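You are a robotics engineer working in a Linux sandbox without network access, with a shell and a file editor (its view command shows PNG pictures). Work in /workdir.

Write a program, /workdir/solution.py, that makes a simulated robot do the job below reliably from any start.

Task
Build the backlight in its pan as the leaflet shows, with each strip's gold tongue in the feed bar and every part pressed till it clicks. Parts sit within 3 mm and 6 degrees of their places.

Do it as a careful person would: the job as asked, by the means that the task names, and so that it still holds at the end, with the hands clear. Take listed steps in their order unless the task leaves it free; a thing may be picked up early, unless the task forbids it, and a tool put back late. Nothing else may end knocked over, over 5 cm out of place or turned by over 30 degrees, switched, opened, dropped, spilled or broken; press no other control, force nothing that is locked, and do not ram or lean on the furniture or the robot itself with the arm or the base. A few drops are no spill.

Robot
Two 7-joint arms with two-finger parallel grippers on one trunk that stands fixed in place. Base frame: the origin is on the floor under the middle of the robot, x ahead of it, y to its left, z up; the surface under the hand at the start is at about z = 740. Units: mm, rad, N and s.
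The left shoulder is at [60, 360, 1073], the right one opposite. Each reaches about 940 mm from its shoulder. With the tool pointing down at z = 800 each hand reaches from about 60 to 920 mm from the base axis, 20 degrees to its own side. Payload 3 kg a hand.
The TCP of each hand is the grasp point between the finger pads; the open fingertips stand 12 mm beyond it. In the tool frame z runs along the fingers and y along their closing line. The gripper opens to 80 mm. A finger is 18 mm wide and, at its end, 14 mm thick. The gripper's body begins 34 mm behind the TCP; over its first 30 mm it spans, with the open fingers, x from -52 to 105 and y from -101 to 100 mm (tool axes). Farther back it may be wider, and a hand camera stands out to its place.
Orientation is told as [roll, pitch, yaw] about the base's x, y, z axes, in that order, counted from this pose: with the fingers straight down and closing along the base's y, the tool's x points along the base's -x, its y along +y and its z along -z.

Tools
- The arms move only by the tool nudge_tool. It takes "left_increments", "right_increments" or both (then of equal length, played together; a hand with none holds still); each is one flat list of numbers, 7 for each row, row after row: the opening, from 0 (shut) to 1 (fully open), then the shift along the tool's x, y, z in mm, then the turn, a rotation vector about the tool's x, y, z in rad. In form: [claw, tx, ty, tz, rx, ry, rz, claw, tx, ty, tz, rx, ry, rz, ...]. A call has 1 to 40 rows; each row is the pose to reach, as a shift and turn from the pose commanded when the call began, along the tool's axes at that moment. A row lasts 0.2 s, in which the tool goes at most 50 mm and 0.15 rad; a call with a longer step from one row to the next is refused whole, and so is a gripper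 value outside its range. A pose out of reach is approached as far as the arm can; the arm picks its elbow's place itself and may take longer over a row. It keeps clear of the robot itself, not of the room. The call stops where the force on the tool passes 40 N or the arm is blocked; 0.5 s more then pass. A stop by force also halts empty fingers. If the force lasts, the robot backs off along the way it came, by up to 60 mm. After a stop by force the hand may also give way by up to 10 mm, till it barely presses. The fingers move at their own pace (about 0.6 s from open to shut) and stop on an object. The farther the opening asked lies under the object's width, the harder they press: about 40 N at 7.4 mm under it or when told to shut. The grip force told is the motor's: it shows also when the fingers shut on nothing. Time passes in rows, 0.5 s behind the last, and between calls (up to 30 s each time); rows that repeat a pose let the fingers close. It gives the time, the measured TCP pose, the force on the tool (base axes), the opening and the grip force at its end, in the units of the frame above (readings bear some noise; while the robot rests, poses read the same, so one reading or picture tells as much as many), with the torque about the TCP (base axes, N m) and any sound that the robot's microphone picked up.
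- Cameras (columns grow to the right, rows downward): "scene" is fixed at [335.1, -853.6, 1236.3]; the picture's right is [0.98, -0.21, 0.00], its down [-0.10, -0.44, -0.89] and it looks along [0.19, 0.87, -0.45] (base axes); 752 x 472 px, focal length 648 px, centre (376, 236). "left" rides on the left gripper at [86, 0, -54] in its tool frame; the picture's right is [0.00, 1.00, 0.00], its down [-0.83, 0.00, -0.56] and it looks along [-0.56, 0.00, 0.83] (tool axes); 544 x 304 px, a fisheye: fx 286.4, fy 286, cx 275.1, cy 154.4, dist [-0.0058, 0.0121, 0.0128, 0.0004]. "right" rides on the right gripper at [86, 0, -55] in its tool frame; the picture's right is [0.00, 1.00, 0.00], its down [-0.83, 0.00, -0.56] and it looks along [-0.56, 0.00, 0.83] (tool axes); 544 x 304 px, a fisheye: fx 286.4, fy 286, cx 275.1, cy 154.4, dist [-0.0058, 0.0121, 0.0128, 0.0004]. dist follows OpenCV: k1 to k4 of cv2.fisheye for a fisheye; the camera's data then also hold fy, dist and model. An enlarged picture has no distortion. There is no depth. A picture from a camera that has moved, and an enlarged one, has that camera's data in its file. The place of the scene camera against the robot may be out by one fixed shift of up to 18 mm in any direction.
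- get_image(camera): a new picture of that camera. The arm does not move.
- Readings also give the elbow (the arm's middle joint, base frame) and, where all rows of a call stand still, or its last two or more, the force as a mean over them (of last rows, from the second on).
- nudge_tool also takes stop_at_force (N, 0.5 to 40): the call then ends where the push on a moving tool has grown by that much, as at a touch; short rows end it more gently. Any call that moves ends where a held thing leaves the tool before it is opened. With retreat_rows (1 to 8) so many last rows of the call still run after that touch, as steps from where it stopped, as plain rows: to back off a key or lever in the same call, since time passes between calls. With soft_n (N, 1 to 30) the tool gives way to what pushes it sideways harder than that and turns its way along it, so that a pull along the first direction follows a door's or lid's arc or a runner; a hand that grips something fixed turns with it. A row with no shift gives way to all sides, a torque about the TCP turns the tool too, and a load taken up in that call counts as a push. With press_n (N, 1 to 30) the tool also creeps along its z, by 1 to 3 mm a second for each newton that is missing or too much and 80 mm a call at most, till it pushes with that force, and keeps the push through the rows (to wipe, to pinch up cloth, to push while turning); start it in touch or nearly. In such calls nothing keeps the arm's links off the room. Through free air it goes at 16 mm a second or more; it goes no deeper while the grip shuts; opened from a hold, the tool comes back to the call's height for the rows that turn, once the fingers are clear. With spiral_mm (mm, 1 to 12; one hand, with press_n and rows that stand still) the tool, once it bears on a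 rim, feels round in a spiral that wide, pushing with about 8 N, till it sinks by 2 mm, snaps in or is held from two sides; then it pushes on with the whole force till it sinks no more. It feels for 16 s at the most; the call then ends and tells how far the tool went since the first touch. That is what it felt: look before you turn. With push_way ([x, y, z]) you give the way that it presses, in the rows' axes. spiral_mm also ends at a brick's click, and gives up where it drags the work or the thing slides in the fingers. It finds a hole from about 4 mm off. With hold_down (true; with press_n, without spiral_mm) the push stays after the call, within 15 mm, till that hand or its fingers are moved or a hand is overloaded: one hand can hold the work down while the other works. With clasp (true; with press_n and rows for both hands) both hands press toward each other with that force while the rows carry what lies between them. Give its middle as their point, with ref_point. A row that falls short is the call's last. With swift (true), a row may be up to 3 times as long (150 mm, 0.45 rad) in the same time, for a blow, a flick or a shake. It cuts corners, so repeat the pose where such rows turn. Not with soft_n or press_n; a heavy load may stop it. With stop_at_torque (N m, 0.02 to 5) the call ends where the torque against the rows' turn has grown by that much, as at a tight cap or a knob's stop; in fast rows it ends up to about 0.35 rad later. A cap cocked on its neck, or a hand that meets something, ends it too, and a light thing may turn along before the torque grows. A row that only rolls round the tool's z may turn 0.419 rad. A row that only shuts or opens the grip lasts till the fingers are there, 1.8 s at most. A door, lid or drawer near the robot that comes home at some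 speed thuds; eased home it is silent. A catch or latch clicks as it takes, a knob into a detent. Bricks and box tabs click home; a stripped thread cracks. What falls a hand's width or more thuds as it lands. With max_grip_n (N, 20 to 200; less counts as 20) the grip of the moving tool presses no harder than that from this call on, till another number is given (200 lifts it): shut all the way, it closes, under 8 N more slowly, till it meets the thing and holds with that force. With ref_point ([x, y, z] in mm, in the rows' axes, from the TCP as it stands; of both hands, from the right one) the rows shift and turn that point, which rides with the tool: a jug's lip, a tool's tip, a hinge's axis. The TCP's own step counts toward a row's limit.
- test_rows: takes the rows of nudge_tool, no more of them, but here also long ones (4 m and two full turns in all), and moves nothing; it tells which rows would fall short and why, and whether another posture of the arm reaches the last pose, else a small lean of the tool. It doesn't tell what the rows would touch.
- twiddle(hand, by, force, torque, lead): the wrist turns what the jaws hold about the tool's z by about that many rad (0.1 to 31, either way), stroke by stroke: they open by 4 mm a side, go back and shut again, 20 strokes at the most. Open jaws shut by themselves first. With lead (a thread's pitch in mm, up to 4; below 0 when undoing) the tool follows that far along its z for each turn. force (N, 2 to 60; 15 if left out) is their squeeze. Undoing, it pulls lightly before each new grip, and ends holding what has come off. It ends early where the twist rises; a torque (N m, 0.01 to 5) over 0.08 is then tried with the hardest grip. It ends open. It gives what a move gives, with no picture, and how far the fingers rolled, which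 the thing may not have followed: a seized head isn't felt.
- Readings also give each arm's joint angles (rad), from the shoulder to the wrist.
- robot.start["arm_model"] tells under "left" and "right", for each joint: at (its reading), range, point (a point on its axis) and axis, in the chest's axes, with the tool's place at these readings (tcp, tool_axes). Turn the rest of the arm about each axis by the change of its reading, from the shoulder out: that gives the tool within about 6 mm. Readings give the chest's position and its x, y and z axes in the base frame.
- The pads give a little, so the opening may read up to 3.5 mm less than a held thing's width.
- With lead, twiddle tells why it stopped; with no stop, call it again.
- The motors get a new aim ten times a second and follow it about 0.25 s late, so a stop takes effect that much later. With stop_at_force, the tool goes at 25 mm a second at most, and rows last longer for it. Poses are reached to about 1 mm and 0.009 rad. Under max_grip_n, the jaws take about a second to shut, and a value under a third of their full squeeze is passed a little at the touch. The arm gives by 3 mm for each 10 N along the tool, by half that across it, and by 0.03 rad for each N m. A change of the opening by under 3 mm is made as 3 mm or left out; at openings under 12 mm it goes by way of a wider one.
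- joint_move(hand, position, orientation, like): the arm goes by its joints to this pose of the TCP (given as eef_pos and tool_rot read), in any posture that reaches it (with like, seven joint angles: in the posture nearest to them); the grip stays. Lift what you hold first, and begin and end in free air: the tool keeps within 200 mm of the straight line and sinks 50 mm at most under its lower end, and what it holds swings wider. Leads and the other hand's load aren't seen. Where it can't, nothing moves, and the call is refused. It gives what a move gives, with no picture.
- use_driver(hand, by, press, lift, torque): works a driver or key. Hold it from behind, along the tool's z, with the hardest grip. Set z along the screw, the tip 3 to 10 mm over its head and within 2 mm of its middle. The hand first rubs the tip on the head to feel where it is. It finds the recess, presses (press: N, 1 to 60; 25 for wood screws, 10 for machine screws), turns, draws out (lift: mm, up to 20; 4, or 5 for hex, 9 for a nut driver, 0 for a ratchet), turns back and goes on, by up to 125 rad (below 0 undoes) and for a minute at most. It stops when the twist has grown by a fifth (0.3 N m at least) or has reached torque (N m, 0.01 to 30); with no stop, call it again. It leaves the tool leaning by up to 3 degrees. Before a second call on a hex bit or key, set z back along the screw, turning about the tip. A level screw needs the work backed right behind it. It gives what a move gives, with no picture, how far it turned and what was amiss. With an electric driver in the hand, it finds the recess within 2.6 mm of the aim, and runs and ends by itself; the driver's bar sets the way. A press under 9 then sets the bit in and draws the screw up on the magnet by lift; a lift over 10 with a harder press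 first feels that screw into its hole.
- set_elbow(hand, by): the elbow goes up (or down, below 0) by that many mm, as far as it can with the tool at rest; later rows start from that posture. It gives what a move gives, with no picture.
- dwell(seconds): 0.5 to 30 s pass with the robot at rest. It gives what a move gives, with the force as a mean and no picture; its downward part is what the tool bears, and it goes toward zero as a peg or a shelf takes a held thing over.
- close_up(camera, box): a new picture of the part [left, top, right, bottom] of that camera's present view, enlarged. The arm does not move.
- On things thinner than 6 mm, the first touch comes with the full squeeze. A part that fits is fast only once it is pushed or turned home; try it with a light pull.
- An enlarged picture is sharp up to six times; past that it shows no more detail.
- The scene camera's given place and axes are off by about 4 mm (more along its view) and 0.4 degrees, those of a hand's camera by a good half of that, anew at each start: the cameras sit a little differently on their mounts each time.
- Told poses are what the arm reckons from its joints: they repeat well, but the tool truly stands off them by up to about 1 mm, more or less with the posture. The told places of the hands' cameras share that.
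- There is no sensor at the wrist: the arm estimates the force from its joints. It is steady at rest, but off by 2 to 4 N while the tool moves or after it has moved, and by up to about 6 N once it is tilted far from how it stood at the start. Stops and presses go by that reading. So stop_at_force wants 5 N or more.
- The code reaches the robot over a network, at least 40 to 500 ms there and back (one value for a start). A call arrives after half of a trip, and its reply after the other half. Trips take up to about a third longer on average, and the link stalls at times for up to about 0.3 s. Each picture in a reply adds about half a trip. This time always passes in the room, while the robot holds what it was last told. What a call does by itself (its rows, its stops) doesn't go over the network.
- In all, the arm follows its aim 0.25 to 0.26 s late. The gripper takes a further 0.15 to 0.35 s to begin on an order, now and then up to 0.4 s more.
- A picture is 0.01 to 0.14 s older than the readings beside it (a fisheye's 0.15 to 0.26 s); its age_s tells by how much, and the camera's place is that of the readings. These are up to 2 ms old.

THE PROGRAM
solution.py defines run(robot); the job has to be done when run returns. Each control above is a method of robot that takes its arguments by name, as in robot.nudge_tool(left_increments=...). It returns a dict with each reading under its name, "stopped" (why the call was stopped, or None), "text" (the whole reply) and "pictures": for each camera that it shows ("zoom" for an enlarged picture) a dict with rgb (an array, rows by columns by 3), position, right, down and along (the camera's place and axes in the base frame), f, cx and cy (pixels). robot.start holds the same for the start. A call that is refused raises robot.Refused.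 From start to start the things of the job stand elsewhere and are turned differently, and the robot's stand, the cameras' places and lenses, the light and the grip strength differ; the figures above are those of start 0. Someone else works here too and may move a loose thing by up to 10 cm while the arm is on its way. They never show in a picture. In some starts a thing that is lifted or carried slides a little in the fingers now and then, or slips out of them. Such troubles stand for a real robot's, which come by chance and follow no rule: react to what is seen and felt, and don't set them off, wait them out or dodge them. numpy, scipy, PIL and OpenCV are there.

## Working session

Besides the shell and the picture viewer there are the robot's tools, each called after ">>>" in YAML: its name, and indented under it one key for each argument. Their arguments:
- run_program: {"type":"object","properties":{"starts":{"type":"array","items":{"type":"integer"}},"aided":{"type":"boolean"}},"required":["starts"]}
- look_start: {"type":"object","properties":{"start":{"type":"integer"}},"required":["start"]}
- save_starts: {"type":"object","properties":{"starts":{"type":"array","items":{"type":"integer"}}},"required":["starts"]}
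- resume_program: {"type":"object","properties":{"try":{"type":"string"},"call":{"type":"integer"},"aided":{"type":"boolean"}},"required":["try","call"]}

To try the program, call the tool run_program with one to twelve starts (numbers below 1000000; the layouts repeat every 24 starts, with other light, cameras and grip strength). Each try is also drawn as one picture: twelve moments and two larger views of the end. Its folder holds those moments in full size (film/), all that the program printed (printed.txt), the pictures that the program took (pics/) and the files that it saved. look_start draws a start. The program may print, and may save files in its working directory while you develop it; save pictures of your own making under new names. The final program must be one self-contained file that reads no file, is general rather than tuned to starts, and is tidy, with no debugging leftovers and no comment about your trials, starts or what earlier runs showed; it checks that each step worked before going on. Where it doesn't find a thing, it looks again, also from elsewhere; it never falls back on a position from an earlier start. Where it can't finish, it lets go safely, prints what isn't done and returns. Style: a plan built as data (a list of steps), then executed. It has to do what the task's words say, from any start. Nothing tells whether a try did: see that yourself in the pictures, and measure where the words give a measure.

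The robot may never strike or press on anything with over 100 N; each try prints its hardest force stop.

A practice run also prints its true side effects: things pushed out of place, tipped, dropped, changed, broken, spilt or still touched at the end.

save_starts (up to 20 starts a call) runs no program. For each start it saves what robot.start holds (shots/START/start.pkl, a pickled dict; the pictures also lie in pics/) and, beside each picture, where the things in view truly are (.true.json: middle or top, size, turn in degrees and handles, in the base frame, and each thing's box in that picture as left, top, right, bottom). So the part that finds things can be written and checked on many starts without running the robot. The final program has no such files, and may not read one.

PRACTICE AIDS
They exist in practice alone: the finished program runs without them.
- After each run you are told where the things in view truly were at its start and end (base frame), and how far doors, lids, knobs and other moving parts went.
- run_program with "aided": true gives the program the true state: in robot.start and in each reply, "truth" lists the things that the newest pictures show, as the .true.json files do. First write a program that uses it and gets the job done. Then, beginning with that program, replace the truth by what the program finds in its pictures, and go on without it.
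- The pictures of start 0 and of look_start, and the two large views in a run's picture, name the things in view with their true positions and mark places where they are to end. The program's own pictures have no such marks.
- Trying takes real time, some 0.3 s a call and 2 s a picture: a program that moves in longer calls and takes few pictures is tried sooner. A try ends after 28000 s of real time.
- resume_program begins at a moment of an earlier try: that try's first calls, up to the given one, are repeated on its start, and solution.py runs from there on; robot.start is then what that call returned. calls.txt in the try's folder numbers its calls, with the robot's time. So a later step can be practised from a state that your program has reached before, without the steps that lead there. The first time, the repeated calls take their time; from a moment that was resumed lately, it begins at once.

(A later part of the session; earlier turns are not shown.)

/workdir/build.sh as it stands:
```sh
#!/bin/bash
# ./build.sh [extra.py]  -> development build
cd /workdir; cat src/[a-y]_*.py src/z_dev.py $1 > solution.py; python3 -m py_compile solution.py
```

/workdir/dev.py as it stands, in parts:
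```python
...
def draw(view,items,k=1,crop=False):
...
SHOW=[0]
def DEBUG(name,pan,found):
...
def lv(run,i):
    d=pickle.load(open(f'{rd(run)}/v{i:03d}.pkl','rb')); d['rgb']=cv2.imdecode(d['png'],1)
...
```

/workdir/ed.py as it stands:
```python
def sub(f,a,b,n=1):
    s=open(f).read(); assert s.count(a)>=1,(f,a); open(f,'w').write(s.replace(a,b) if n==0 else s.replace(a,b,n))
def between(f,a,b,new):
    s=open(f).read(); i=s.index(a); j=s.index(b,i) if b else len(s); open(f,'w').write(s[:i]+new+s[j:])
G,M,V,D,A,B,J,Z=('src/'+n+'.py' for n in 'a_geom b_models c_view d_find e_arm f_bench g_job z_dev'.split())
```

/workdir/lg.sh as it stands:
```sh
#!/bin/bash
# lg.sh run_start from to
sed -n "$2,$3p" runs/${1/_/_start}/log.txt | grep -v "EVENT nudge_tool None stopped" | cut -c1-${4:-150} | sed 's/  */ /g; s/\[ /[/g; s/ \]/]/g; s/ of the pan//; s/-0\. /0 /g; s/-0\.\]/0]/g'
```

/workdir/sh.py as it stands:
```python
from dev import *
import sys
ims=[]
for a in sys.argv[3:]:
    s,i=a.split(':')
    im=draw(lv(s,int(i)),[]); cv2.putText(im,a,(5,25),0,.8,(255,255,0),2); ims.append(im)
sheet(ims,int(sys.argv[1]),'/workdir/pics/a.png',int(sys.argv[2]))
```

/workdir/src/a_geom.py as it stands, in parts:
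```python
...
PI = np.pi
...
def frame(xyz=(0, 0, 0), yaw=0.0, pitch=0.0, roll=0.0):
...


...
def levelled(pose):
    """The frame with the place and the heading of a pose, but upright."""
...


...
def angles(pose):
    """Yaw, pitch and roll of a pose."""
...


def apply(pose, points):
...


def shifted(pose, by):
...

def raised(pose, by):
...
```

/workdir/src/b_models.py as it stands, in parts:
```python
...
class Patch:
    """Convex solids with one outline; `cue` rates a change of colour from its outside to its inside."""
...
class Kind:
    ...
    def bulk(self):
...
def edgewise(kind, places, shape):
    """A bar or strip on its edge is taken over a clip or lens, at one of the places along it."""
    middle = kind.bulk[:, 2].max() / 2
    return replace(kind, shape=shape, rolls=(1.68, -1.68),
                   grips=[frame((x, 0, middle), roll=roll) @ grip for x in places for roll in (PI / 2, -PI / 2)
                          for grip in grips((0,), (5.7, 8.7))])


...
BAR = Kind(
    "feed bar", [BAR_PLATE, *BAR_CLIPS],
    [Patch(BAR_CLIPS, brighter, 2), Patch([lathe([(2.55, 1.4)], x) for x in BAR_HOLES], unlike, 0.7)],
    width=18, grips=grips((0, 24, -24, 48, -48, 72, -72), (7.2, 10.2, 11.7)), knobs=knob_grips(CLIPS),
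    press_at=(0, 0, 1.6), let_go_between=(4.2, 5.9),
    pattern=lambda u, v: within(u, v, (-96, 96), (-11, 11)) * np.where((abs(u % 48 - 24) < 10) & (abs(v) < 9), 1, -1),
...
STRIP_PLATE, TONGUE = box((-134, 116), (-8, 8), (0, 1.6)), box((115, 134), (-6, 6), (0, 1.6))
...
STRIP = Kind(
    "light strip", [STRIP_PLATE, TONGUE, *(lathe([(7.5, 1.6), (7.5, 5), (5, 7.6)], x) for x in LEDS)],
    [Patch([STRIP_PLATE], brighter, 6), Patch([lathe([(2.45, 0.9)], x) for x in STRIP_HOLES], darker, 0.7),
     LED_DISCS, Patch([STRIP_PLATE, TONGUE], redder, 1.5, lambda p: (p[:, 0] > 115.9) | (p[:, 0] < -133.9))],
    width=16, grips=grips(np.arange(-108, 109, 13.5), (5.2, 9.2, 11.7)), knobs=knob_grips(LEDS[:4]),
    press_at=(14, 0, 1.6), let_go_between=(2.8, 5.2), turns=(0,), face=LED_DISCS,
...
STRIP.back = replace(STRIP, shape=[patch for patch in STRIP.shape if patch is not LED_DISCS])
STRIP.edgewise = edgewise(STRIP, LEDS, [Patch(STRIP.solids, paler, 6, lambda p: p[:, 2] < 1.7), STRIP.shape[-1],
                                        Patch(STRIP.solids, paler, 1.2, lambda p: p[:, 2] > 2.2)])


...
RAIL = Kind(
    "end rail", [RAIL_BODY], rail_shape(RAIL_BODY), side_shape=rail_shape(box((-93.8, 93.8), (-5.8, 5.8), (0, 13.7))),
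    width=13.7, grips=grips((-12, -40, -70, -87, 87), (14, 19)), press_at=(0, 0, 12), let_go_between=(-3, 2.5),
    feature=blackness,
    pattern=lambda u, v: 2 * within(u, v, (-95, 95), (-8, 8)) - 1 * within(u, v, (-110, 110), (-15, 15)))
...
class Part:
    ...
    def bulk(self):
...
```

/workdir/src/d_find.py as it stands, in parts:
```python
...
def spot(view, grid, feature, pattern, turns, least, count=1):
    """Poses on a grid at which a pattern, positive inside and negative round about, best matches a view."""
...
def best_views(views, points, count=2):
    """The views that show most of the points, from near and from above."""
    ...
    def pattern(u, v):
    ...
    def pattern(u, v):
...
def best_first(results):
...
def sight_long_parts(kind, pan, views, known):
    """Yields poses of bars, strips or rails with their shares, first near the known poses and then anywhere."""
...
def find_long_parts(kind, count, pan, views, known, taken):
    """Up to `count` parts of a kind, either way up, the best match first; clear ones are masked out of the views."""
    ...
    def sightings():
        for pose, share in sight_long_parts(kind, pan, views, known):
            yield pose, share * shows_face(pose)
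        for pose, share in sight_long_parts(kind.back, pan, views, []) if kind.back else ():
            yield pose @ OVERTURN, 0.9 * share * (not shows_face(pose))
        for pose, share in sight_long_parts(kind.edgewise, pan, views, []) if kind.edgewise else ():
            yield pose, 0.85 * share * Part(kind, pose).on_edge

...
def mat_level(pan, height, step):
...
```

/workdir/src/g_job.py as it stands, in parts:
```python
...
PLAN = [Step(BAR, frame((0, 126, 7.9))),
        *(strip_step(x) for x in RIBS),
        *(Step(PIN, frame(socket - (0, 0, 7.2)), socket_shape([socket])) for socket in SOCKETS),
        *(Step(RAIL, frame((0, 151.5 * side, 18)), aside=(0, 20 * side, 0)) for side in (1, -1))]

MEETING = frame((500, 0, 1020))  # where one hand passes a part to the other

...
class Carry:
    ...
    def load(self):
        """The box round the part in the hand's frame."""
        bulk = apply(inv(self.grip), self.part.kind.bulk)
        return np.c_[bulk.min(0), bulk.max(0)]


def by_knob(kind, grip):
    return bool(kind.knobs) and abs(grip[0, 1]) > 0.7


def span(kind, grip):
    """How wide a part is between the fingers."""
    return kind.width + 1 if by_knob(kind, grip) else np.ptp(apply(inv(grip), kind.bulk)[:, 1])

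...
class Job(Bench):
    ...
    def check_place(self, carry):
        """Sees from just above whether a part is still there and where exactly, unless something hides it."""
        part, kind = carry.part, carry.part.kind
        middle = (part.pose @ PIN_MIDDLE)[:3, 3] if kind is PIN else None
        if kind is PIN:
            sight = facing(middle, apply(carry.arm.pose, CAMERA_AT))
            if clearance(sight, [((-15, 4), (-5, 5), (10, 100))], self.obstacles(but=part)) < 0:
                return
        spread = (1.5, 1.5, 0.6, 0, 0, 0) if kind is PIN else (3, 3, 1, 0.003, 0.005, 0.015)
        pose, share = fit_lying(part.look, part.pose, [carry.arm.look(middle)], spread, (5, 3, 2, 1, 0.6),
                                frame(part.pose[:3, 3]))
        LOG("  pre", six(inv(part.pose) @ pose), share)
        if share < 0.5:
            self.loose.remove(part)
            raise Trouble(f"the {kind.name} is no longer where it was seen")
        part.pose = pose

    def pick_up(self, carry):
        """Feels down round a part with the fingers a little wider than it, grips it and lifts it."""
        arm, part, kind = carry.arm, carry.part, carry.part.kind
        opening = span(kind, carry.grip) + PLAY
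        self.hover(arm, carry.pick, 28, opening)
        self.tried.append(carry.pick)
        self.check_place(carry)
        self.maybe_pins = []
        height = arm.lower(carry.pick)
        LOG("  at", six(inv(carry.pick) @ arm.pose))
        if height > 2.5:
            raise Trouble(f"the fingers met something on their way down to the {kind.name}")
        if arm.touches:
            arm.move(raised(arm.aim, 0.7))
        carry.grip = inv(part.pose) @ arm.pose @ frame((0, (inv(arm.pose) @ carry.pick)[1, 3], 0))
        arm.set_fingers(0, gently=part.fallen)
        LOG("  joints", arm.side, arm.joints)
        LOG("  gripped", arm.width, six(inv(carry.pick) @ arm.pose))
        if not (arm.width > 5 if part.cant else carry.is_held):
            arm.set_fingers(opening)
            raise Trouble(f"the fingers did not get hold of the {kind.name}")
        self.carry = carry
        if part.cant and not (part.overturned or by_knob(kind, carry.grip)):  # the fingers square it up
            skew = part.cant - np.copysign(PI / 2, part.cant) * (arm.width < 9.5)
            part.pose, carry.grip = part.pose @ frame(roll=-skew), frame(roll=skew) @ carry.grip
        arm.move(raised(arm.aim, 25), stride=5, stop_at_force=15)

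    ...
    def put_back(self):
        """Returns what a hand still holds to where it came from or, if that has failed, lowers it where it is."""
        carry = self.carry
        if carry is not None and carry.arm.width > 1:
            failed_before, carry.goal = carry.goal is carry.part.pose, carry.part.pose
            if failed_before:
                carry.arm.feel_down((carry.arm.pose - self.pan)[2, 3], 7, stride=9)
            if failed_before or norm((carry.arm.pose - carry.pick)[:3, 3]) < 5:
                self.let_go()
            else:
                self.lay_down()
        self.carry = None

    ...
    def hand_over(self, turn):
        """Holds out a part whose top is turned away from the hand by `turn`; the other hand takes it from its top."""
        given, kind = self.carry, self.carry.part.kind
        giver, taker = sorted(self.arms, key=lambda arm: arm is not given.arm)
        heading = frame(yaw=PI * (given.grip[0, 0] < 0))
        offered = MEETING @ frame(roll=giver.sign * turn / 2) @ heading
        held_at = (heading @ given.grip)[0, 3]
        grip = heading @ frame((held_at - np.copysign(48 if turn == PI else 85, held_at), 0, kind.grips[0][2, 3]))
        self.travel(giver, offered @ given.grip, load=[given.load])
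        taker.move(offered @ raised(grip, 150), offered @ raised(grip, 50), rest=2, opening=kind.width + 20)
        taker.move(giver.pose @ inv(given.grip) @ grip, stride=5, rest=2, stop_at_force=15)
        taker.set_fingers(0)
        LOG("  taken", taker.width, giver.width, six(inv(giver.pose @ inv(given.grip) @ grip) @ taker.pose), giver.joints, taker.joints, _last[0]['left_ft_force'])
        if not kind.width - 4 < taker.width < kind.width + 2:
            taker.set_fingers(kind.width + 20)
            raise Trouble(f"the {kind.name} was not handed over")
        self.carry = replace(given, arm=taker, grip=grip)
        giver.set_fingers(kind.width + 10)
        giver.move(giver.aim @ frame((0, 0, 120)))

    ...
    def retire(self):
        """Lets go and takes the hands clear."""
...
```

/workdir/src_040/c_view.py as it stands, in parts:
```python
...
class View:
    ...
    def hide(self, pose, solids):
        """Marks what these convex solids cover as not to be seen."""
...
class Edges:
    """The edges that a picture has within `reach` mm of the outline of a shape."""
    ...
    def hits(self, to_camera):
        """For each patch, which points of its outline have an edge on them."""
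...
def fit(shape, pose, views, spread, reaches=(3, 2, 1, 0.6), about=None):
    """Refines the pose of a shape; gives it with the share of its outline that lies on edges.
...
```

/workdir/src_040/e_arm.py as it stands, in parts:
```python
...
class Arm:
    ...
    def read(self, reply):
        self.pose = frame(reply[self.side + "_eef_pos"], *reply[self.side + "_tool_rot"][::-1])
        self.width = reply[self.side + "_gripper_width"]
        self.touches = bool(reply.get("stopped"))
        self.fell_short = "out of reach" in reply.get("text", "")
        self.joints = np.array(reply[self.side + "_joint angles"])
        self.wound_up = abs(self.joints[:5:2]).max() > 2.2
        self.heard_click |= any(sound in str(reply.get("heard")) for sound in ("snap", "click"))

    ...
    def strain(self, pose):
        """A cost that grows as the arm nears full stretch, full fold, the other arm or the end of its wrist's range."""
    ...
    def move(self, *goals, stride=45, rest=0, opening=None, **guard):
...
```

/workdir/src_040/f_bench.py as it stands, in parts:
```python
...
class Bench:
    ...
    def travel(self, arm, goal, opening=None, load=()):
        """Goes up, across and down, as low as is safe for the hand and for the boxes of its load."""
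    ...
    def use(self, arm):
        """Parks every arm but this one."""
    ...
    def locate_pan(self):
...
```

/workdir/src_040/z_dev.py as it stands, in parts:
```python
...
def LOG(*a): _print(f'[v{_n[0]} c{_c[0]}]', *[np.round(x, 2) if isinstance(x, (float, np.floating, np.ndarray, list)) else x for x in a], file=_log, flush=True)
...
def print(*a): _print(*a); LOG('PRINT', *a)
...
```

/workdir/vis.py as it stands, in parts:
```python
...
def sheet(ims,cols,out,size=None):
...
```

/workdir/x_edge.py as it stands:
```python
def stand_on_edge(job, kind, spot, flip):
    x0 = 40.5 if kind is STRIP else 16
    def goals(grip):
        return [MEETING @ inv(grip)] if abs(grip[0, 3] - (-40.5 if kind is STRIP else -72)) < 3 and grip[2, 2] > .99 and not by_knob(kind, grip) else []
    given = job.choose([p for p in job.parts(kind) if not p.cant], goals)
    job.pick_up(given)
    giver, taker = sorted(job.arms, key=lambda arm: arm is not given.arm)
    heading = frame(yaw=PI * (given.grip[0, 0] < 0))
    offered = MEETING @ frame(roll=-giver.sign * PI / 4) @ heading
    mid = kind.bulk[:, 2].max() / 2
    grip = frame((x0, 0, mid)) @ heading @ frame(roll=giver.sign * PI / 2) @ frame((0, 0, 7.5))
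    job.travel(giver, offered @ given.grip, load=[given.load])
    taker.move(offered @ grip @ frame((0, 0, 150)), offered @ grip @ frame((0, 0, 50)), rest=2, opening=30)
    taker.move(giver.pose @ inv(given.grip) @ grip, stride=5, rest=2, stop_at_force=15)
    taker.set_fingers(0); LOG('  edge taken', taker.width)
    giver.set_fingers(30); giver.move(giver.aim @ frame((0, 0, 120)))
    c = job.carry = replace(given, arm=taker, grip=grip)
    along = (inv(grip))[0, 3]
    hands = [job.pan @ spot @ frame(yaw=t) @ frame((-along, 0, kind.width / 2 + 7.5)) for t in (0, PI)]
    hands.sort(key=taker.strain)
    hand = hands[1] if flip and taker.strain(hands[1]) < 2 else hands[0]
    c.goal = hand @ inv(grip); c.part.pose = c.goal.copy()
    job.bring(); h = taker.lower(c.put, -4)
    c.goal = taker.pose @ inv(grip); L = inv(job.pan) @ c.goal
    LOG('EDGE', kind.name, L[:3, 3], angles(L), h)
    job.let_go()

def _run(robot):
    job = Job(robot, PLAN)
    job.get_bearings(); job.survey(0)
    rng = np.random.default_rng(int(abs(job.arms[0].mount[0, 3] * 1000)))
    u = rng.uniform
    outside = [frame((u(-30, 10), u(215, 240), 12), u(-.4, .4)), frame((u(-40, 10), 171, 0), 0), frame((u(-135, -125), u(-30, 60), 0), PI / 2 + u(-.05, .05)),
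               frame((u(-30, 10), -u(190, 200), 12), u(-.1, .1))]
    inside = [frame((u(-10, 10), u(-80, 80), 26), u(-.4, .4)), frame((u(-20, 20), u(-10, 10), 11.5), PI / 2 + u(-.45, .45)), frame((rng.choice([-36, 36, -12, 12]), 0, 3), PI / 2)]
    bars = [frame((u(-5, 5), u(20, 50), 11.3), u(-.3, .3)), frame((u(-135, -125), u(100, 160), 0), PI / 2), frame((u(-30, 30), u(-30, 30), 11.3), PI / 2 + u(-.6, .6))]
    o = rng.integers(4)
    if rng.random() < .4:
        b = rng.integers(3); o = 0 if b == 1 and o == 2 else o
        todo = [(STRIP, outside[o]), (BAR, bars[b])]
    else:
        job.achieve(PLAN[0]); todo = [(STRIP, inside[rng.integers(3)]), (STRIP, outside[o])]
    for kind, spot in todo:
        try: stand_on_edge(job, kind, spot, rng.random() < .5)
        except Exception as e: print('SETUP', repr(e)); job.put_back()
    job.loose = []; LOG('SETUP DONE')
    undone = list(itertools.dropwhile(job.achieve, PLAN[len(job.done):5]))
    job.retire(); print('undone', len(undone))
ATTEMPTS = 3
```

View /workdir/pics/a.png

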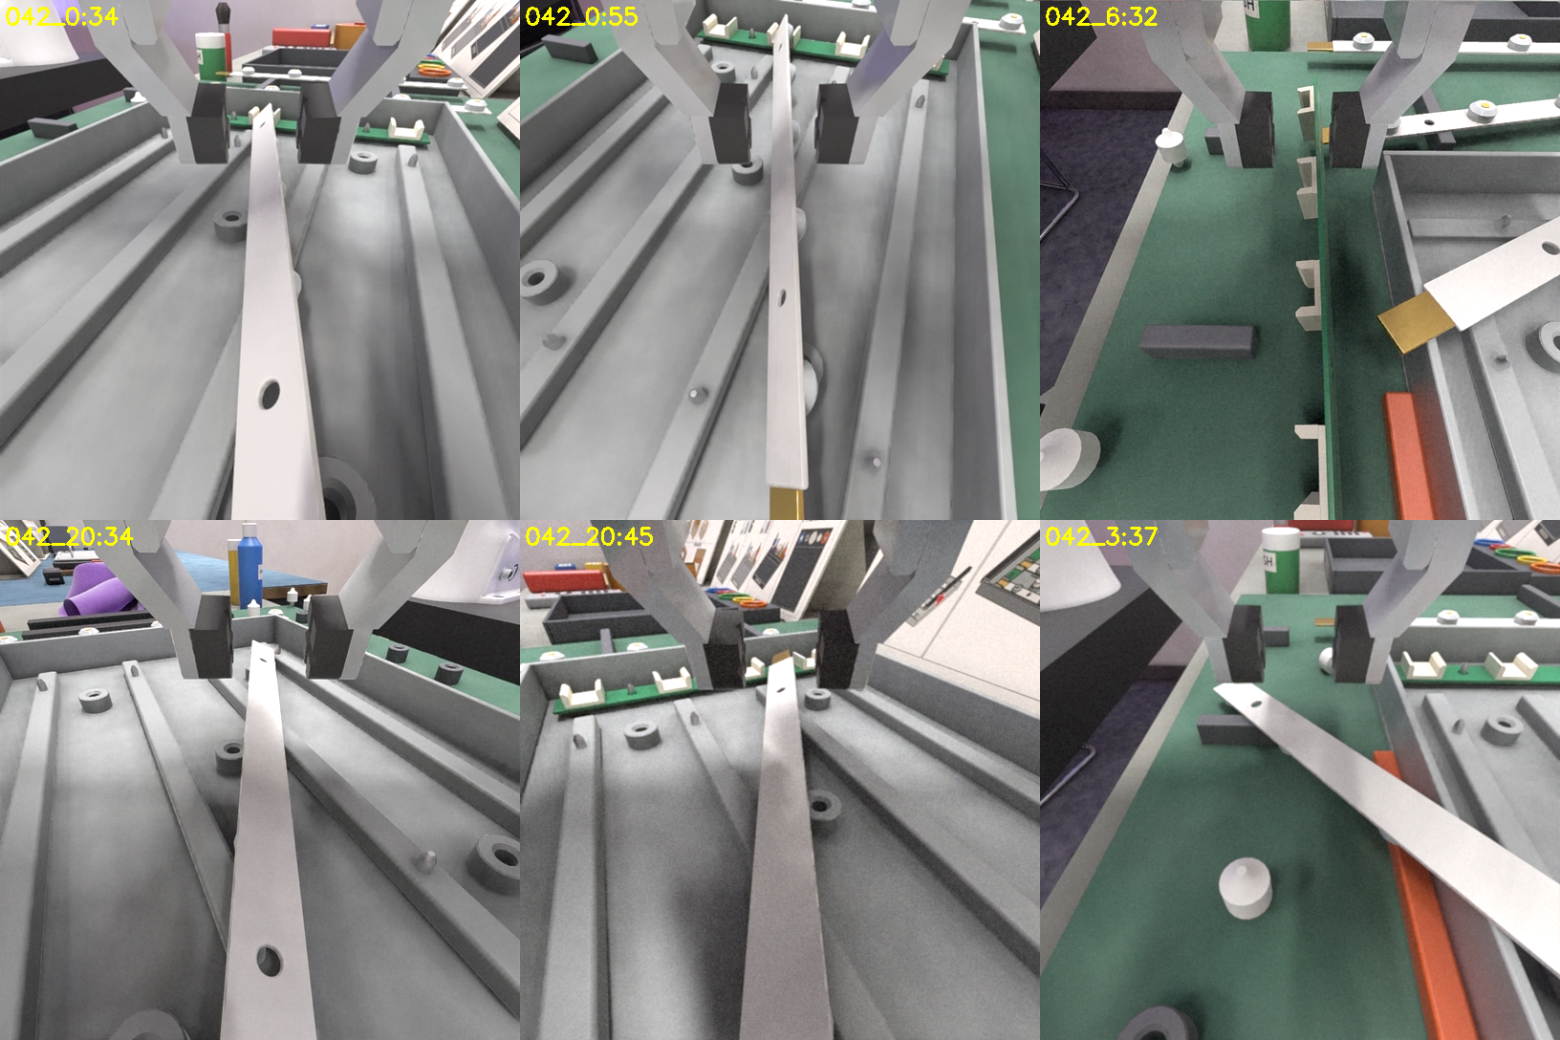

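```bash
cd /workdir && export OMP_NUM_THREADS=1 OPENBLAS_NUM_THREADS=1; cat > t30.py <<'E'
from dev import *
import sys
# run:lastview:done:kind  -> survey of long parts, listing on-edge sightings
ims=[]
for a in sys.argv[1:]:
    run,last,done,kn=a.split(':'); last,done=int(last),int(done)
    views=[lv(run,i) for i in range(last-9,last+1)]; pan=views[-1].pan
    seated=[Part(s.kind,pan@s.seat) for s in PLAN[:done]]; t=time.time()
    for kind in (RAIL,STRIP,BAR):
        for v,p in itertools.product(views,seated):
            if (p.kind is RAIL)==(kind is RAIL): v.hide(p.pose,p.kind.solids)
        n=sum(s.kind is kind for s in PLAN[done:]); SHOW[0]=7*(kn in kind.name)
        find_long_parts(kind,n,pan,views,[],seated)
        if kn in kind.name:
            r=best_first(sight_long_parts(kind.edgewise,pan,views,[])); SHOW[0]=5; DEBUG('   edge',pan,r); break
    print(a,round(time.time()-t))
E
(python t30.py 042_8:102:4:strip 042_0:44:1:strip 042_17:33:1:strip > o1.txt &  python t30.py 042_6:42:0:bar 042_8:31:0:bar > o2.txt; wait); cat o1.txt o2.txt; grep -h "gripped" runs/0[34]*/log.txt | awk '$4<3{print $4}' | sort -n | tr '\n' ' '; python sh.py 3 520 042_8:94 042_8:96 042_8:99 042_8:100 042_8:101 042_8:95
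```

```text
light strip 
   edge [7 327 16] [0 1 101] 0.60 | [-85 -17 3] [-90 0 113] 0.52 | [-20 -18 31] [90 0 -93] 0.49 | [58 -9 5] [-90 -1 -99] 0.48 | [-92 -16 8] [90 0 -87] 0.48
042_8:102:4:strip 64
light strip [4 194 13] [-180 0 0] 1.00 | [4 -194 12] [0 0 0] 0.98 | [5 286 12] [-180 0 0] 0.98
   edge [67 -67 23] [-90 0 95] 0.47 | [-95 -19 24] [89 1 -112] 0.43 | [-96 -19 25] [89 2 -110] 0.41 | [-97 22 28] [-90 0 108] 0.40 | [68 20 18] [90 0 89] 0.36
042_0:44:1:strip 42
light strip [5 195 12] [-180 0 0] 1.00 | [5 -194 13] [0 0 0] 0.99 | [7 79 31] [19 -2 -178] 0.76 | [7 79 31] [19 -2 -178] 0.76 | [7 79 31] [19 -2 -179] 0.76 | [7 79 31] [19 -2 -178] 0.76 | [8 79 30] [19 -2 180] 0.75
   edge [-95 -39 27] [90 -1 -111] 0.47 | [-94 26 24] [-91 -2 113] 0.44 | [42 146 4] [1 -3 -105] 0.29 | [43 -143 4] [-1 -2 105] 0.22
042_17:33:1:strip 53
feed bar [-123 114 18] [91 -5 -101] 0.59
   edge [-123 114 18] [91 -5 -101] 0.69 | [-124 114 19] [91 -5 -94] 0.59
042_6:42:0:bar 78
feed bar 
   edge [-8 49 21] [106 0 -102] 0.53 | [17 -43 20] [105 0 -95] 0.51
042_8:31:0:bar 83
0.0 0.0 0.0 0.0 0.0 0.0 0.0 0.0 0.0 0.0 0.0 0.0 0.0 0.8 0.9 2.6 2.9 
```

View /workdir/pics/a.png

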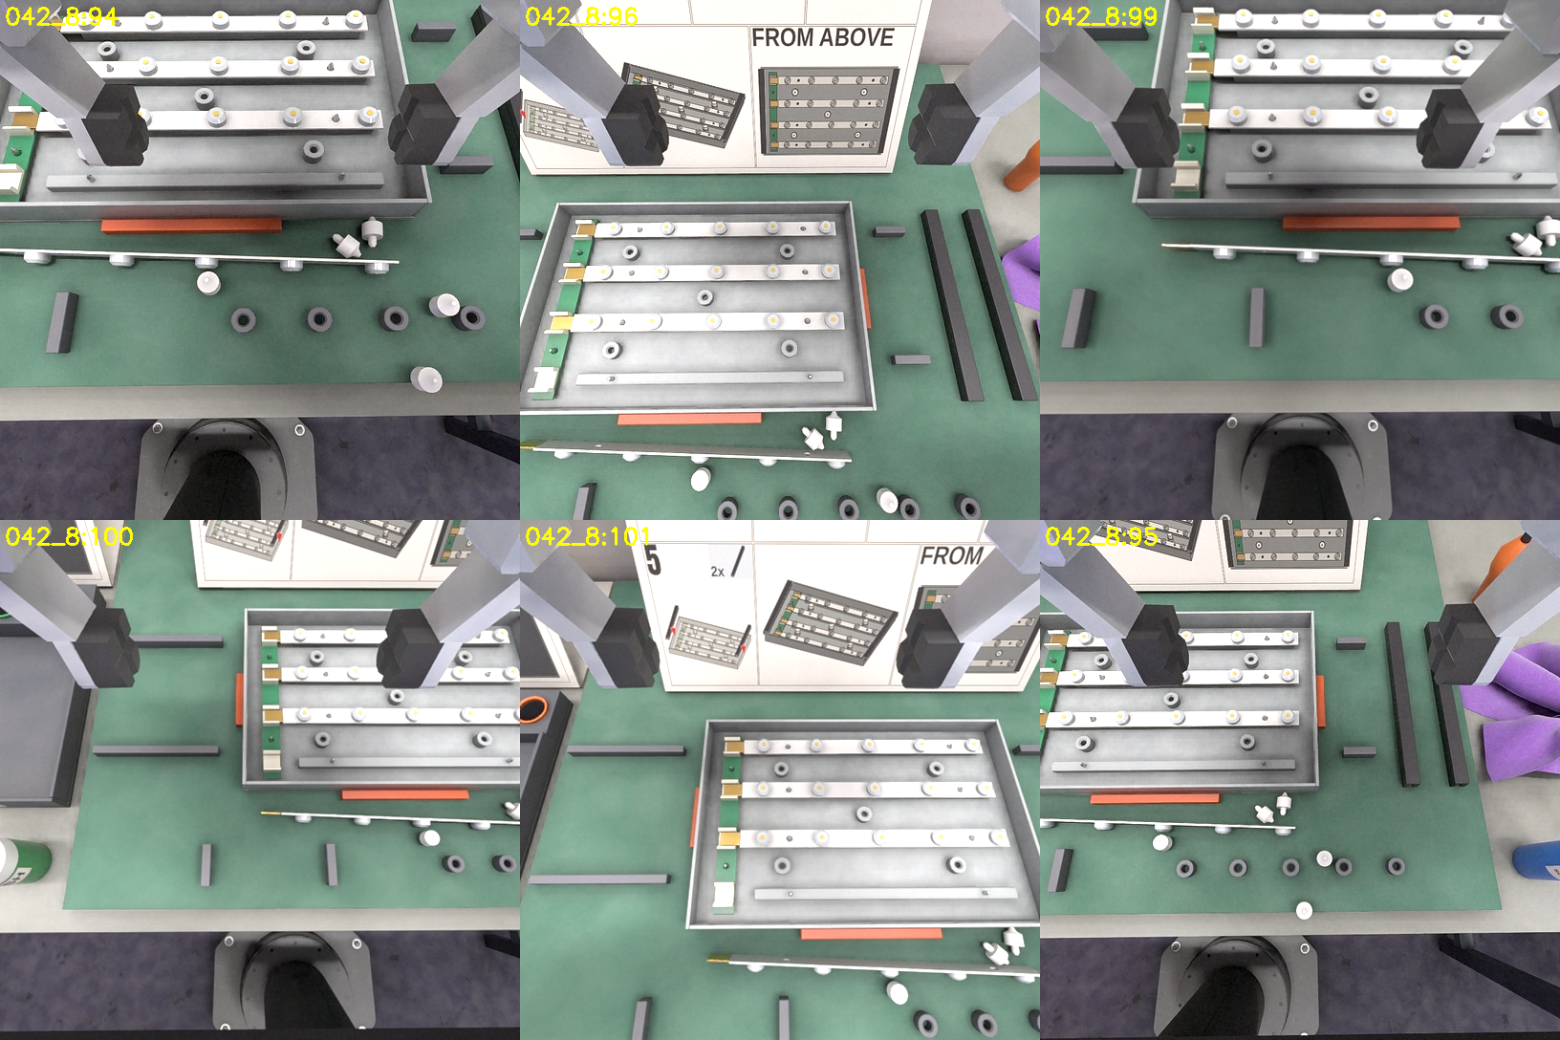

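```bash
cd /workdir && export OMP_NUM_THREADS=1 OPENBLAS_NUM_THREADS=1; cat > t31.py <<'E'
from dev import *
import sys
C=[('042_8',102,4,STRIP,(-129,3,8),88,-96),('042_0',44,1,STRIP,(16,-3,20),-73,-100),('042_17',33,1,STRIP,(-18,169,9),180,96),('042_6',42,0,BAR,(-123,114,18),91,-100),('042_8',31,0,BAR,(3,3,21),106,-98),('042_16',31,0,BAR,(13,14,21),109,-98),('042_16',63,4,STRIP,(-2,36,31),0,96),('042_16',47,2,STRIP,(-29,-219,10),175,96)]
ims=[]
for run,last,done,kind,p,yaw,roll in C:
    views=[lv(run,i) for i in range(last-9,last+1)]; pan=views[-1].pan; E=kind.edgewise
    for v,s in itertools.product(views,PLAN[:done]): v.hide(pan@s.seat,s.kind.solids)
    def go(g):
        ch=best_views(views,apply(g,kind.bulk),3); return fit(E.shape,g,ch,(5,5,5,.08,.06,.04),(7,5,4,3,2,1.5,.8),levelled(g))
    pose,share=best_first([go(pan@frame(p,np.radians(yaw+a),0,np.radians(roll*s))) for a in (0,180) for s in (1,-1)])[0]
    per=[[round(float(np.mean(h)),2) if len(h) else None for h in Edges(v,inv(v.camera)@pose,E.shape,.8).hits(inv(v.camera)@pose)] for v in best_views(views,apply(pose,kind.bulk),3)]
    print(run,last,(inv(pan)@pose)[:3,3].round(),np.degrees(angles(pose)).round(),round(share,2),per)
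    ims.append(draw(best_views(views,apply(pose,kind.bulk),3)[0],[(pose,E.shape)],2,True))
    for k in (1,1.6,2.5):
        out=[]
        for v in views:
            pat=lambda u,w:kind.pattern(u,k*w)
            for r,g in enumerate(spot(v,mat_level(pan,16,2),kind.feature,pat if v is views[0] else keep,np.arange(60)*PI/60,.1,8)):
                d=inv(levelled(pose))@g
                if abs(d[1,3])<16 and abs(d[0,3])<60 and abs(d[1,0])<.12: out.append(f'{r}({d[0,3]:.0f},{d[1,3]:.0f})'); break
            if v is views[0]: keep=pat
        print('    ',k,*out)
sheet(ims,4,'pics/a.png',450)
E
python t31.py
```

```text
042_8 102 [-126.    2.    9.] [  88.   -0. -103.] 0.7 [[0.83, 0.9, 0.43], [0.58, 0.53, 0.83], [0.69, 0.62, 0.75]]
     1
     1.6 5(-0,5) 3(-0,1) 4(-16,3) 7(2,4) 1(2,2)
     2.5 0(-0,3) 5(-2,3) 3(-2,3) 0(18,2) 4(4,4) 2(2,2)
042_0 44 [16. -3. 19.] [ -72.   -0. -113.] 0.71 [[0.88, 0.12, 0.9], [0.91, 0.39, 1.0]]
     1 5(-12,1) 3(-17,2) 6(27,4)
     1.6 4(31,-3) 7(-12,5) 2(-23,-2) 6(-11,2) 4(-50,1)
     2.5 3(37,-5) 6(-12,7) 6(27,-2) 2(-55,-4) 6(-6,5) 7(-51,3)
042_17 33 [-16. 170.   8.] [-180.   -0.  101.] 0.88 [[1.0, 1.0, 0.91], [0.94, 0.57, 0.98], [0.95, 0.64, 0.93]]
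     1
     1.6 5(-59,-6) 0(-25,-2) 1(-17,0) 3(-29,-6)
     2.5 2(-29,-4) 0(-17,0) 2(-17,-2) 0(-29,-4)
042_6 42 [-123.  114.   18.] [  91.   -5. -101.] 0.7 [[0.83, 0.48], [0.82, 0.83], [0.48, 0.73]]
     1
     1.6 5(-4,4) 0(0,2)
     2.5 1(-4,4) 0(2,2) 2(0,2)
042_8 31 [ 4.  4. 23.] [ 106.   -1. -101.] 0.67 [[0.56, 0.74], [0.64, 0.69]]
     1 0(45,-5) 0(-48,-0)
     1.6 0(-5,-4) 0(-49,-4)
     2.5 0(-5,-6) 0(-2,-7)
042_16 31 [14. 14. 21.] [-72.  -0.  91.] 0.74 [[0.77, 0.76], [0.84, 0.52], [0.82, 0.78]]
     1 0(5,2) 2(3,3)
     1.6 0(6,6) 0(49,8)
     2.5 0(6,8) 5(48,13) 5(-2,2)
042_16 63 [-2. 36. 30.] [ 179.   -2. -113.] 0.24 [[0.01, 0.15, 0.51], [0.03, 0.07, 0.58], [0.03, 0.13, 0.71]]
     1 2(-25,0) 0(-21,6) 0(3,2) 0(-25,10) 0(24,-5)
     1.6 5(-21,2) 5(3,-2) 1(-25,6)
     2.5 6(-24,-6) 6(-21,0) 5(4,-4) 5(-25,6)
042_16 47 [ -28. -218.    8.] [176.   0. 111.] 0.31 [[0.22, 0.51, 0.26], [0.12, 0.66, 0.15], [0.12, 0.53, 0.18]]
     1 1(2,2) 1(2,2) 1(3,-0) 1(0,2)
     1.6 0(3,-0) 2(13,-4) 0(1,-0) 0(3,-2) 1(0,2)
     2.5 3(1,-2) 0(13,-6) 4(1,-0) 1(1,-2) 1(1,-2)
```

View /workdir/pics/a.png

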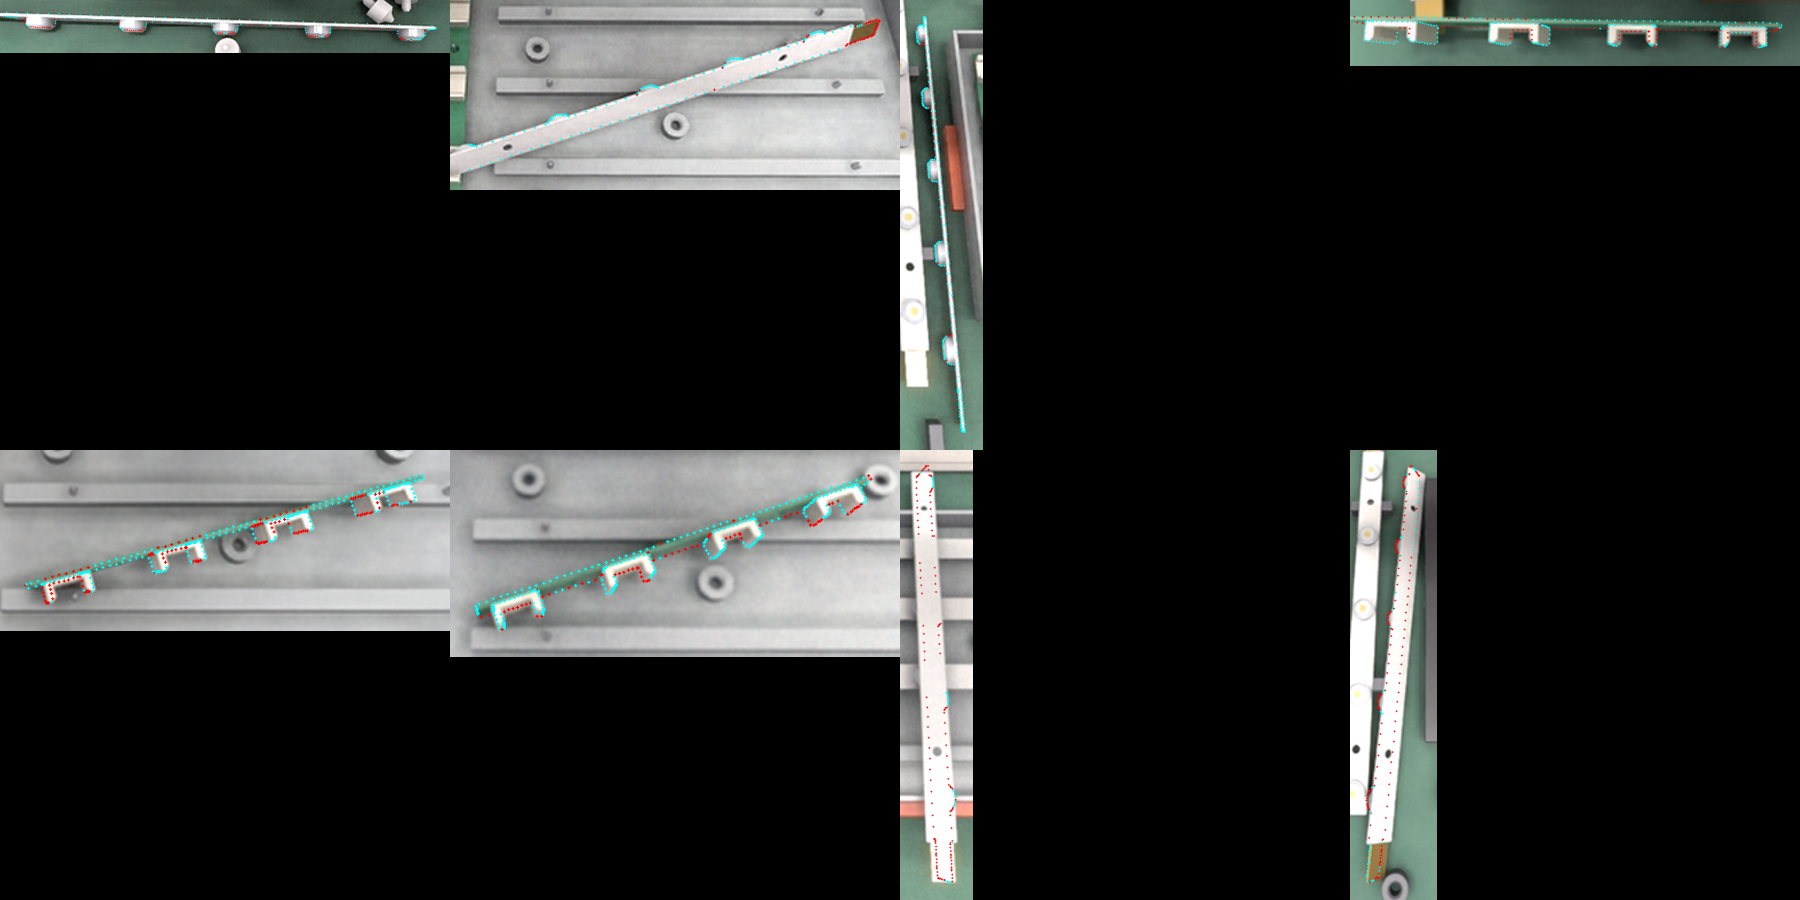

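```bash
cd /workdir && export OMP_NUM_THREADS=1 OPENBLAS_NUM_THREADS=1; cat > p2.py <<'E'
from ed import *
sub(M,'rolls=(1.68, -1.68),','rolls=(1.8, -1.8), pattern=lambda u, v: kind.pattern(u, 2 * v),')
sub(M,'''[Patch(STRIP.solids, paler, 6, lambda p: p[:, 2] < 1.7), STRIP.shape[-1],
                                        Patch(STRIP.solids, paler, 1.2, lambda p: p[:, 2] > 2.2)])''','''[Patch(STRIP.solids, paler, 6, lambda p: p[:, 2] < 1.7),
                                        Patch(STRIP.solids, paler, 1.2, lambda p: p[:, 2] > 2.2),
                                        Patch([TONGUE], yellower, 1.5, lambda p: p[:, 0] > 116.5)])''')
sub(D,'0.85 * share * Part','0.9 * share * Part')
sub(A,'''        self.touches = bool''','''        self.holds = self.width > 0.3
        self.touches = bool''')
sub(J,'carry.arm.width > 1:','carry.arm.holds:')
sub(J,'arm.width > 5 if part.cant','arm.holds if part.cant')
between(J,'        if part.cant and not (part.overturned or','        arm.move(raised(arm.aim, 25)','''        if part.cant and not by_knob(kind, carry.grip):
            carry.square_up()
''')
sub(J,'''        return np.c_[bulk.min(0), bulk.max(0)]
''','''        return np.c_[bulk.min(0), bulk.max(0)]

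    def square_up(self):
        """Notes that the fingers have turned a canted part flat or, as their opening tells, onto its edge."""
        cant = self.part.cant
        turn = frame(roll=(np.copysign(PI / 2, cant) if self.arm.width < 10 else PI * round(cant / PI)) - cant)
        self.part.pose, self.grip = self.part.pose @ turn, inv(turn) @ self.grip
        if self.part.on_edge:
            self.grip[2, 3] = self.arm.width / 2
''')
sub(J,'        if share < 0.5:\n            self.loose.remove(part)','        if share < (0.3 if part.cant else 0.5):\n            self.loose.remove(part)')
E
python p2.py; (python t30.py 042_8:102:4:strip 042_0:44:1:strip 042_17:33:1:strip > o1.txt &  python t30.py 042_6:42:0:bar 042_8:31:0:bar > o2.txt; wait); cat o1.txt o2.txt | cut -c1-220
python -c "
import pickle; s=pickle.load(open('shots/0/start.pkl','rb')); print(s['arm_model']['left']['range'])"
cat > x_post.py <<'E'

def _run(robot):
    job = Job(robot, PLAN); job.locate_pan(); job.use(None)
    for via in (0, 1):
      for taker in job.arms:
        for turn, x in ((PI, -48), (PI, 48), (PI / 2, -85), (PI / 2, 60)):
            pose = MEETING @ frame(roll=-taker.sign * turn / 2) @ frame((x, 0, 5))
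            try:
                taker.move(*[frame((650, 320 * taker.sign, 980))] * via, pose @ frame((0, 0, 150)), pose, rest=2, opening=30)
                j = taker.joints; e = norm((taker.pose - pose)[:3, 3])
                put = job.pan @ frame((x, 38, 70)); job.travel(taker, put)
                LOG(via, taker.side[0], round(turn, 1), x, j, e, taker.joints, norm((taker.pose - put)[:3, 3]))
            except Trouble as e: LOG(via, taker.side, e)
            job.use(None)
E
./build.sh x_post.py
```

```text
light strip [-126 2 8] [88 0 -102] 0.72 | [-126 2 8] [88 0 -102] 0.72 | [-126 2 8] [88 0 -102] 0.70 | [-126 2 9] [88 0 -102] 0.68
   edge [-126 2 8] [88 0 -102] 0.80 | [-126 2 8] [88 0 -102] 0.79 | [-126 2 8] [88 0 -102] 0.78 | [-126 2 9] [88 0 -102] 0.75 | [-127 -26 8] [-92 0 101] 0.57
042_8:102:4:strip 48
light strip [4 194 13] [-180 0 0] 1.00 | [4 -194 12] [0 0 0] 0.98 | [5 286 12] [-180 0 0] 0.98 | [7 23 20] [109 0 115] 0.55
   edge [7 23 20] [109 0 115] 0.61 | [73 -4 12] [90 0 -95] 0.54 | [-68 -4 5] [90 0 -96] 0.36 | [89 -31 4] [90 0 97] 0.29 | [34 -55 18] [108 1 113] 0.29
042_0:44:1:strip 44
light strip [5 195 12] [-180 0 0] 1.00 | [5 -194 13] [0 0 0] 0.99 | [-16 170 9] [-180 0 105] 0.79 | [-16 170 8] [-180 0 102] 0.78 | [7 79 31] [19 -2 -178] 0.76 | [7 79 31] [19 -2 -178] 0.76 | [7 79 31] [19 -2 -179] 0.76
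   edge [-16 170 9] [-180 0 105] 0.88 | [-16 170 8] [-180 0 102] 0.87 | [-17 173 14] [180 1 -102] 0.51 | [66 170 8] [0 0 -104] 0.48 | [103 -68 9] [-91 -1 -97] 0.42
042_17:33:1:strip 52
feed bar [-123 114 18] [90 -5 -102] 0.63
   edge [-123 114 18] [90 -5 -102] 0.70 | [-126 114 16] [91 -5 -81] 0.60
042_6:42:0:bar 59
feed bar [4 4 23] [106 0 -102] 0.59
   edge [4 4 23] [106 0 -102] 0.66 | [17 -43 20] [105 0 -96] 0.51 | [-130 0 32] [88 0 -107] 0.37 | [15 -26 21] [115 -11 -104] 0.17
042_8:31:0:bar 81
[[-2.86234, 2.86234], [-1.72788, 1.72788], [-2.86234, 2.86234], [0.10472, 3.03687], [-2.86234, 2.86234], [-0.57596, 3.12414], [-3.64774, 2.07694]]
```

>>> run_program:
  starts: [1]

```text
start 1: the program ran to its end; ended at 258 s after 67 calls; force stops 0; side effects: none; picture: runs/043_start1/film.png
truly, at the start (base frame, mm): green feed bar middle [419.0, -10.0, 769.0], turned 0.0 degrees; short light strip middle [589.0, 54.0, 768.0], turned 0.0 degrees; short light strip middle [589.0, 100.0, 768.0], turned -180.0 degrees; short light strip middle [589.0, 146.0, 768.0], turned 0.0 degrees; short light strip middle [589.0, -334.0, 768.0], turned -180.0 degrees; white support pin middle [440.0, -133.0, 763.0], turned 5.0 degrees; white support pin middle [447.0, -371.0, 763.0], turned -178.0 degrees; white support pin middle [454.0, -232.0, 763.0], turned -103.0 degrees; white support pin middle [385.0, -51.0, 763.0], turned 92.0 degrees; white support pin middle [453.0, -191.0, 763.0], turned -60.0 degrees; black end rail middle [587.0, -382.0, 758.0], turned -90.0 degrees; black end rail middle [587.0, -428.0, 758.0], turned -90.0 degrees; screen care caddy middle [602.0, 285.0, 755.0], turned -90.0 degrees; backlight leaflet middle [832.0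, -140.0, 885.0], turned -90.0 degrees; blue screen spray middle [422.0, -490.0, 795.0], turned -90.0 degrees; green polish jar middle [422.0, 212.0, 769.0], turned -90.0 degrees
truly, at the end (base frame, mm): green feed bar middle [419.0, -10.0, 769.0], turned 0.0 degrees; short light strip middle [589.0, 54.0, 768.0], turned 0.0 degrees; short light strip middle [589.0, 100.0, 768.0], turned -180.0 degrees; short light strip middle [589.0, 146.0, 768.0], turned 0.0 degrees; short light strip middle [589.0, -334.0, 768.0], turned -180.0 degrees; white support pin middle [440.0, -133.0, 763.0], turned 5.0 degrees; white support pin middle [447.0, -371.0, 763.0], turned -178.0 degrees; white support pin middle [454.0, -232.0, 763.0], turned -103.0 degrees; white support pin middle [385.0, -51.0, 763.0], turned 92.0 degrees; white support pin middle [453.0, -191.0, 763.0], turned -60.0 degrees; black end rail middle [587.0, -382.0, 758.0], turned -90.0 degrees; black end rail middle [587.0, -428.0, 758.0], turned -90.0 degrees; blue screen spray middle [422.0, -490.0, 795.0], turned -90.0 degrees; yellow swab tube middle [418.0, -548.0, 780.0], turned -90.0 degrees; grey replacement remote middle [487.0, 505.0, 749.0], turned 2.0 degrees; red screen brush middle [418.0, 272.0, 785.0], turned -90.0 degrees
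seated 0 real 176 cpu 1
```

```bash
cd /workdir && cp final_040.py solution.py; ./lg.sh 043_1 1 200 200 | grep -vE "parked|untangled" | cut -d']' -f2-
```

```text
 0 r 3.1 -48 [0.82 0.09 -0.42 2.51 1.93 1.4 -1.05] 0.24 [1.19 0.53 -0.65 2.2 0.59 0.58 0.1] 0.58
 0 r 3.1 48 [2.18 -1.57 -1.64 2.34 0.23 0.2 -0.28] 0.37 [2.86 -0.8 -2.37 1.85 -0.76 0.82 0.89] 0.46
 0 r 1.6 -85 [0.62 -0.19 0.08 2.53 1.25 0.62 -0.31] 0.55 [0.67 0.36 -0.12 2.35 0.1 0.44 0.46] 0.37
 0 r 1.6 60 [0.95 0.17 -0.47 2.12 1.16 0.82 -0.31] 0.7 [1.04 0.78 -0.68 1.82 0.67 0.78 0.02] 0.47
 0 l 3.1 -48 [2.16 -0.54 -1.7 2.48 1.7 0.9 -1.16] 0.83 [2.86 -1.64 -1.61 1.71 -1.63 1.49 1.42] 8.23
 0 l 3.1 48 [1.01 0.37 -0.72 2.23 1.97 1.57 -0.9] 0.81 [1.27 1.16 -0.91 1.31 0.93 1.12 0.27] 0.94
 0 l 1.6 -85 [0.91 -0.19 -0.2 2.54 1.21 0.57 -0.28] 0.88 [1.13 0.65 -0.34 1.87 0.33 0.68 0.59] 0.3
 0 l 1.6 60 [2.4 -0.5 -1.8 2.2 0.47 0.47 0.08] 0.45 [2.86 -1.6 -1.58 1.5 -1.54 1.4 1.21] 49.51
 1 r 3.1 -48 [2.08 -1.61 -1.64 2.63 0.24 0. -0.32] 0.71 [2.86 -0.58 -2.39 2.19 -0.7 0.62 0.98] 0.54
 1 r 3.1 48 [0.01 0.3 0.34 2.22 1.79 1.3 -0.98] 0.78 [0.64 0.61 -0.22 1.89 0.21 0.65 0.3] 0.44
 1 r 1.6 -85 [0.99 -0.19 -0.28 2.54 1.2 0.56 -0.29] 0.75 [1.01 0.39 -0.44 2.34 0.37 0.47 0.27] 0.36
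 1 r 1.6 60 [1.13 0.19 -0.66 2.12 1.19 0.86 -0.33] 0.65 [1.11 0.83 -0.77 1.8 0.76 0.83 -0.04] 0.41
 1 l 3.1 -48 [0.34 0.08 0.06 2.51 1.92 1.36 -1.06] 0.24 [1.06 0.71 -0.33 1.74 0.32 0.74 0.57] 1.0
 1 l 3.1 48 [0.78 0.32 -0.47 2.23 1.92 1.5 -0.93] 0.7 [1.17 1.05 -0.72 1.33 0.73 1.03 0.33] 0.83
 1 l 1.6 -85 [0.66 -0.18 0.04 2.53 1.24 0.61 -0.3] 0.34 [0.98 0.62 -0.19 1.87 0.18 0.66 0.69] 0.46
 1 l 1.6 60 [0.89 0.16 -0.41 2.12 1.15 0.82 -0.31] 0.86 [1.06 1.03 -0.58 1.28 0.59 1. 0.39] 0.86
```

```bash
cd /workdir && cat > p3.py <<'E'
from ed import *
sub(J,'MEETING = frame((500, 0, 1020))','MEETING = frame((560, 0, 1000))')
sub(J,'''        taker.move(offered @ raised(grip, 150), offered @ raised(grip, 50), rest=2, opening=kind.width + 20)''',
'''        ahead = shifted(MEETING, (90, 320 * taker.sign, -20))  # reaching out first keeps the elbow on top
        taker.move(ahead, offered @ raised(grip, 150), offered @ raised(grip, 50), rest=2, opening=kind.width + 20)''')
sub('x_edge.py',"print('SETUP', repr(e)); job.put_back()","print('SETUP', repr(e)); job.retire()")
sub('x_edge.py',"ATTEMPTS = 3","ATTEMPTS = 5")
sub('x_edge.py',"    hand = hands[1] if flip","    if taker.strain(hands[0]) > 6: hands = [job.pan @ frame((-along, -120, 26 + kind.width / 2 + 7.5))] * 2\n    hand = hands[1] if flip")
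E
python p3.py; ./build.sh x_edge.py
```

```text
(no output)
```

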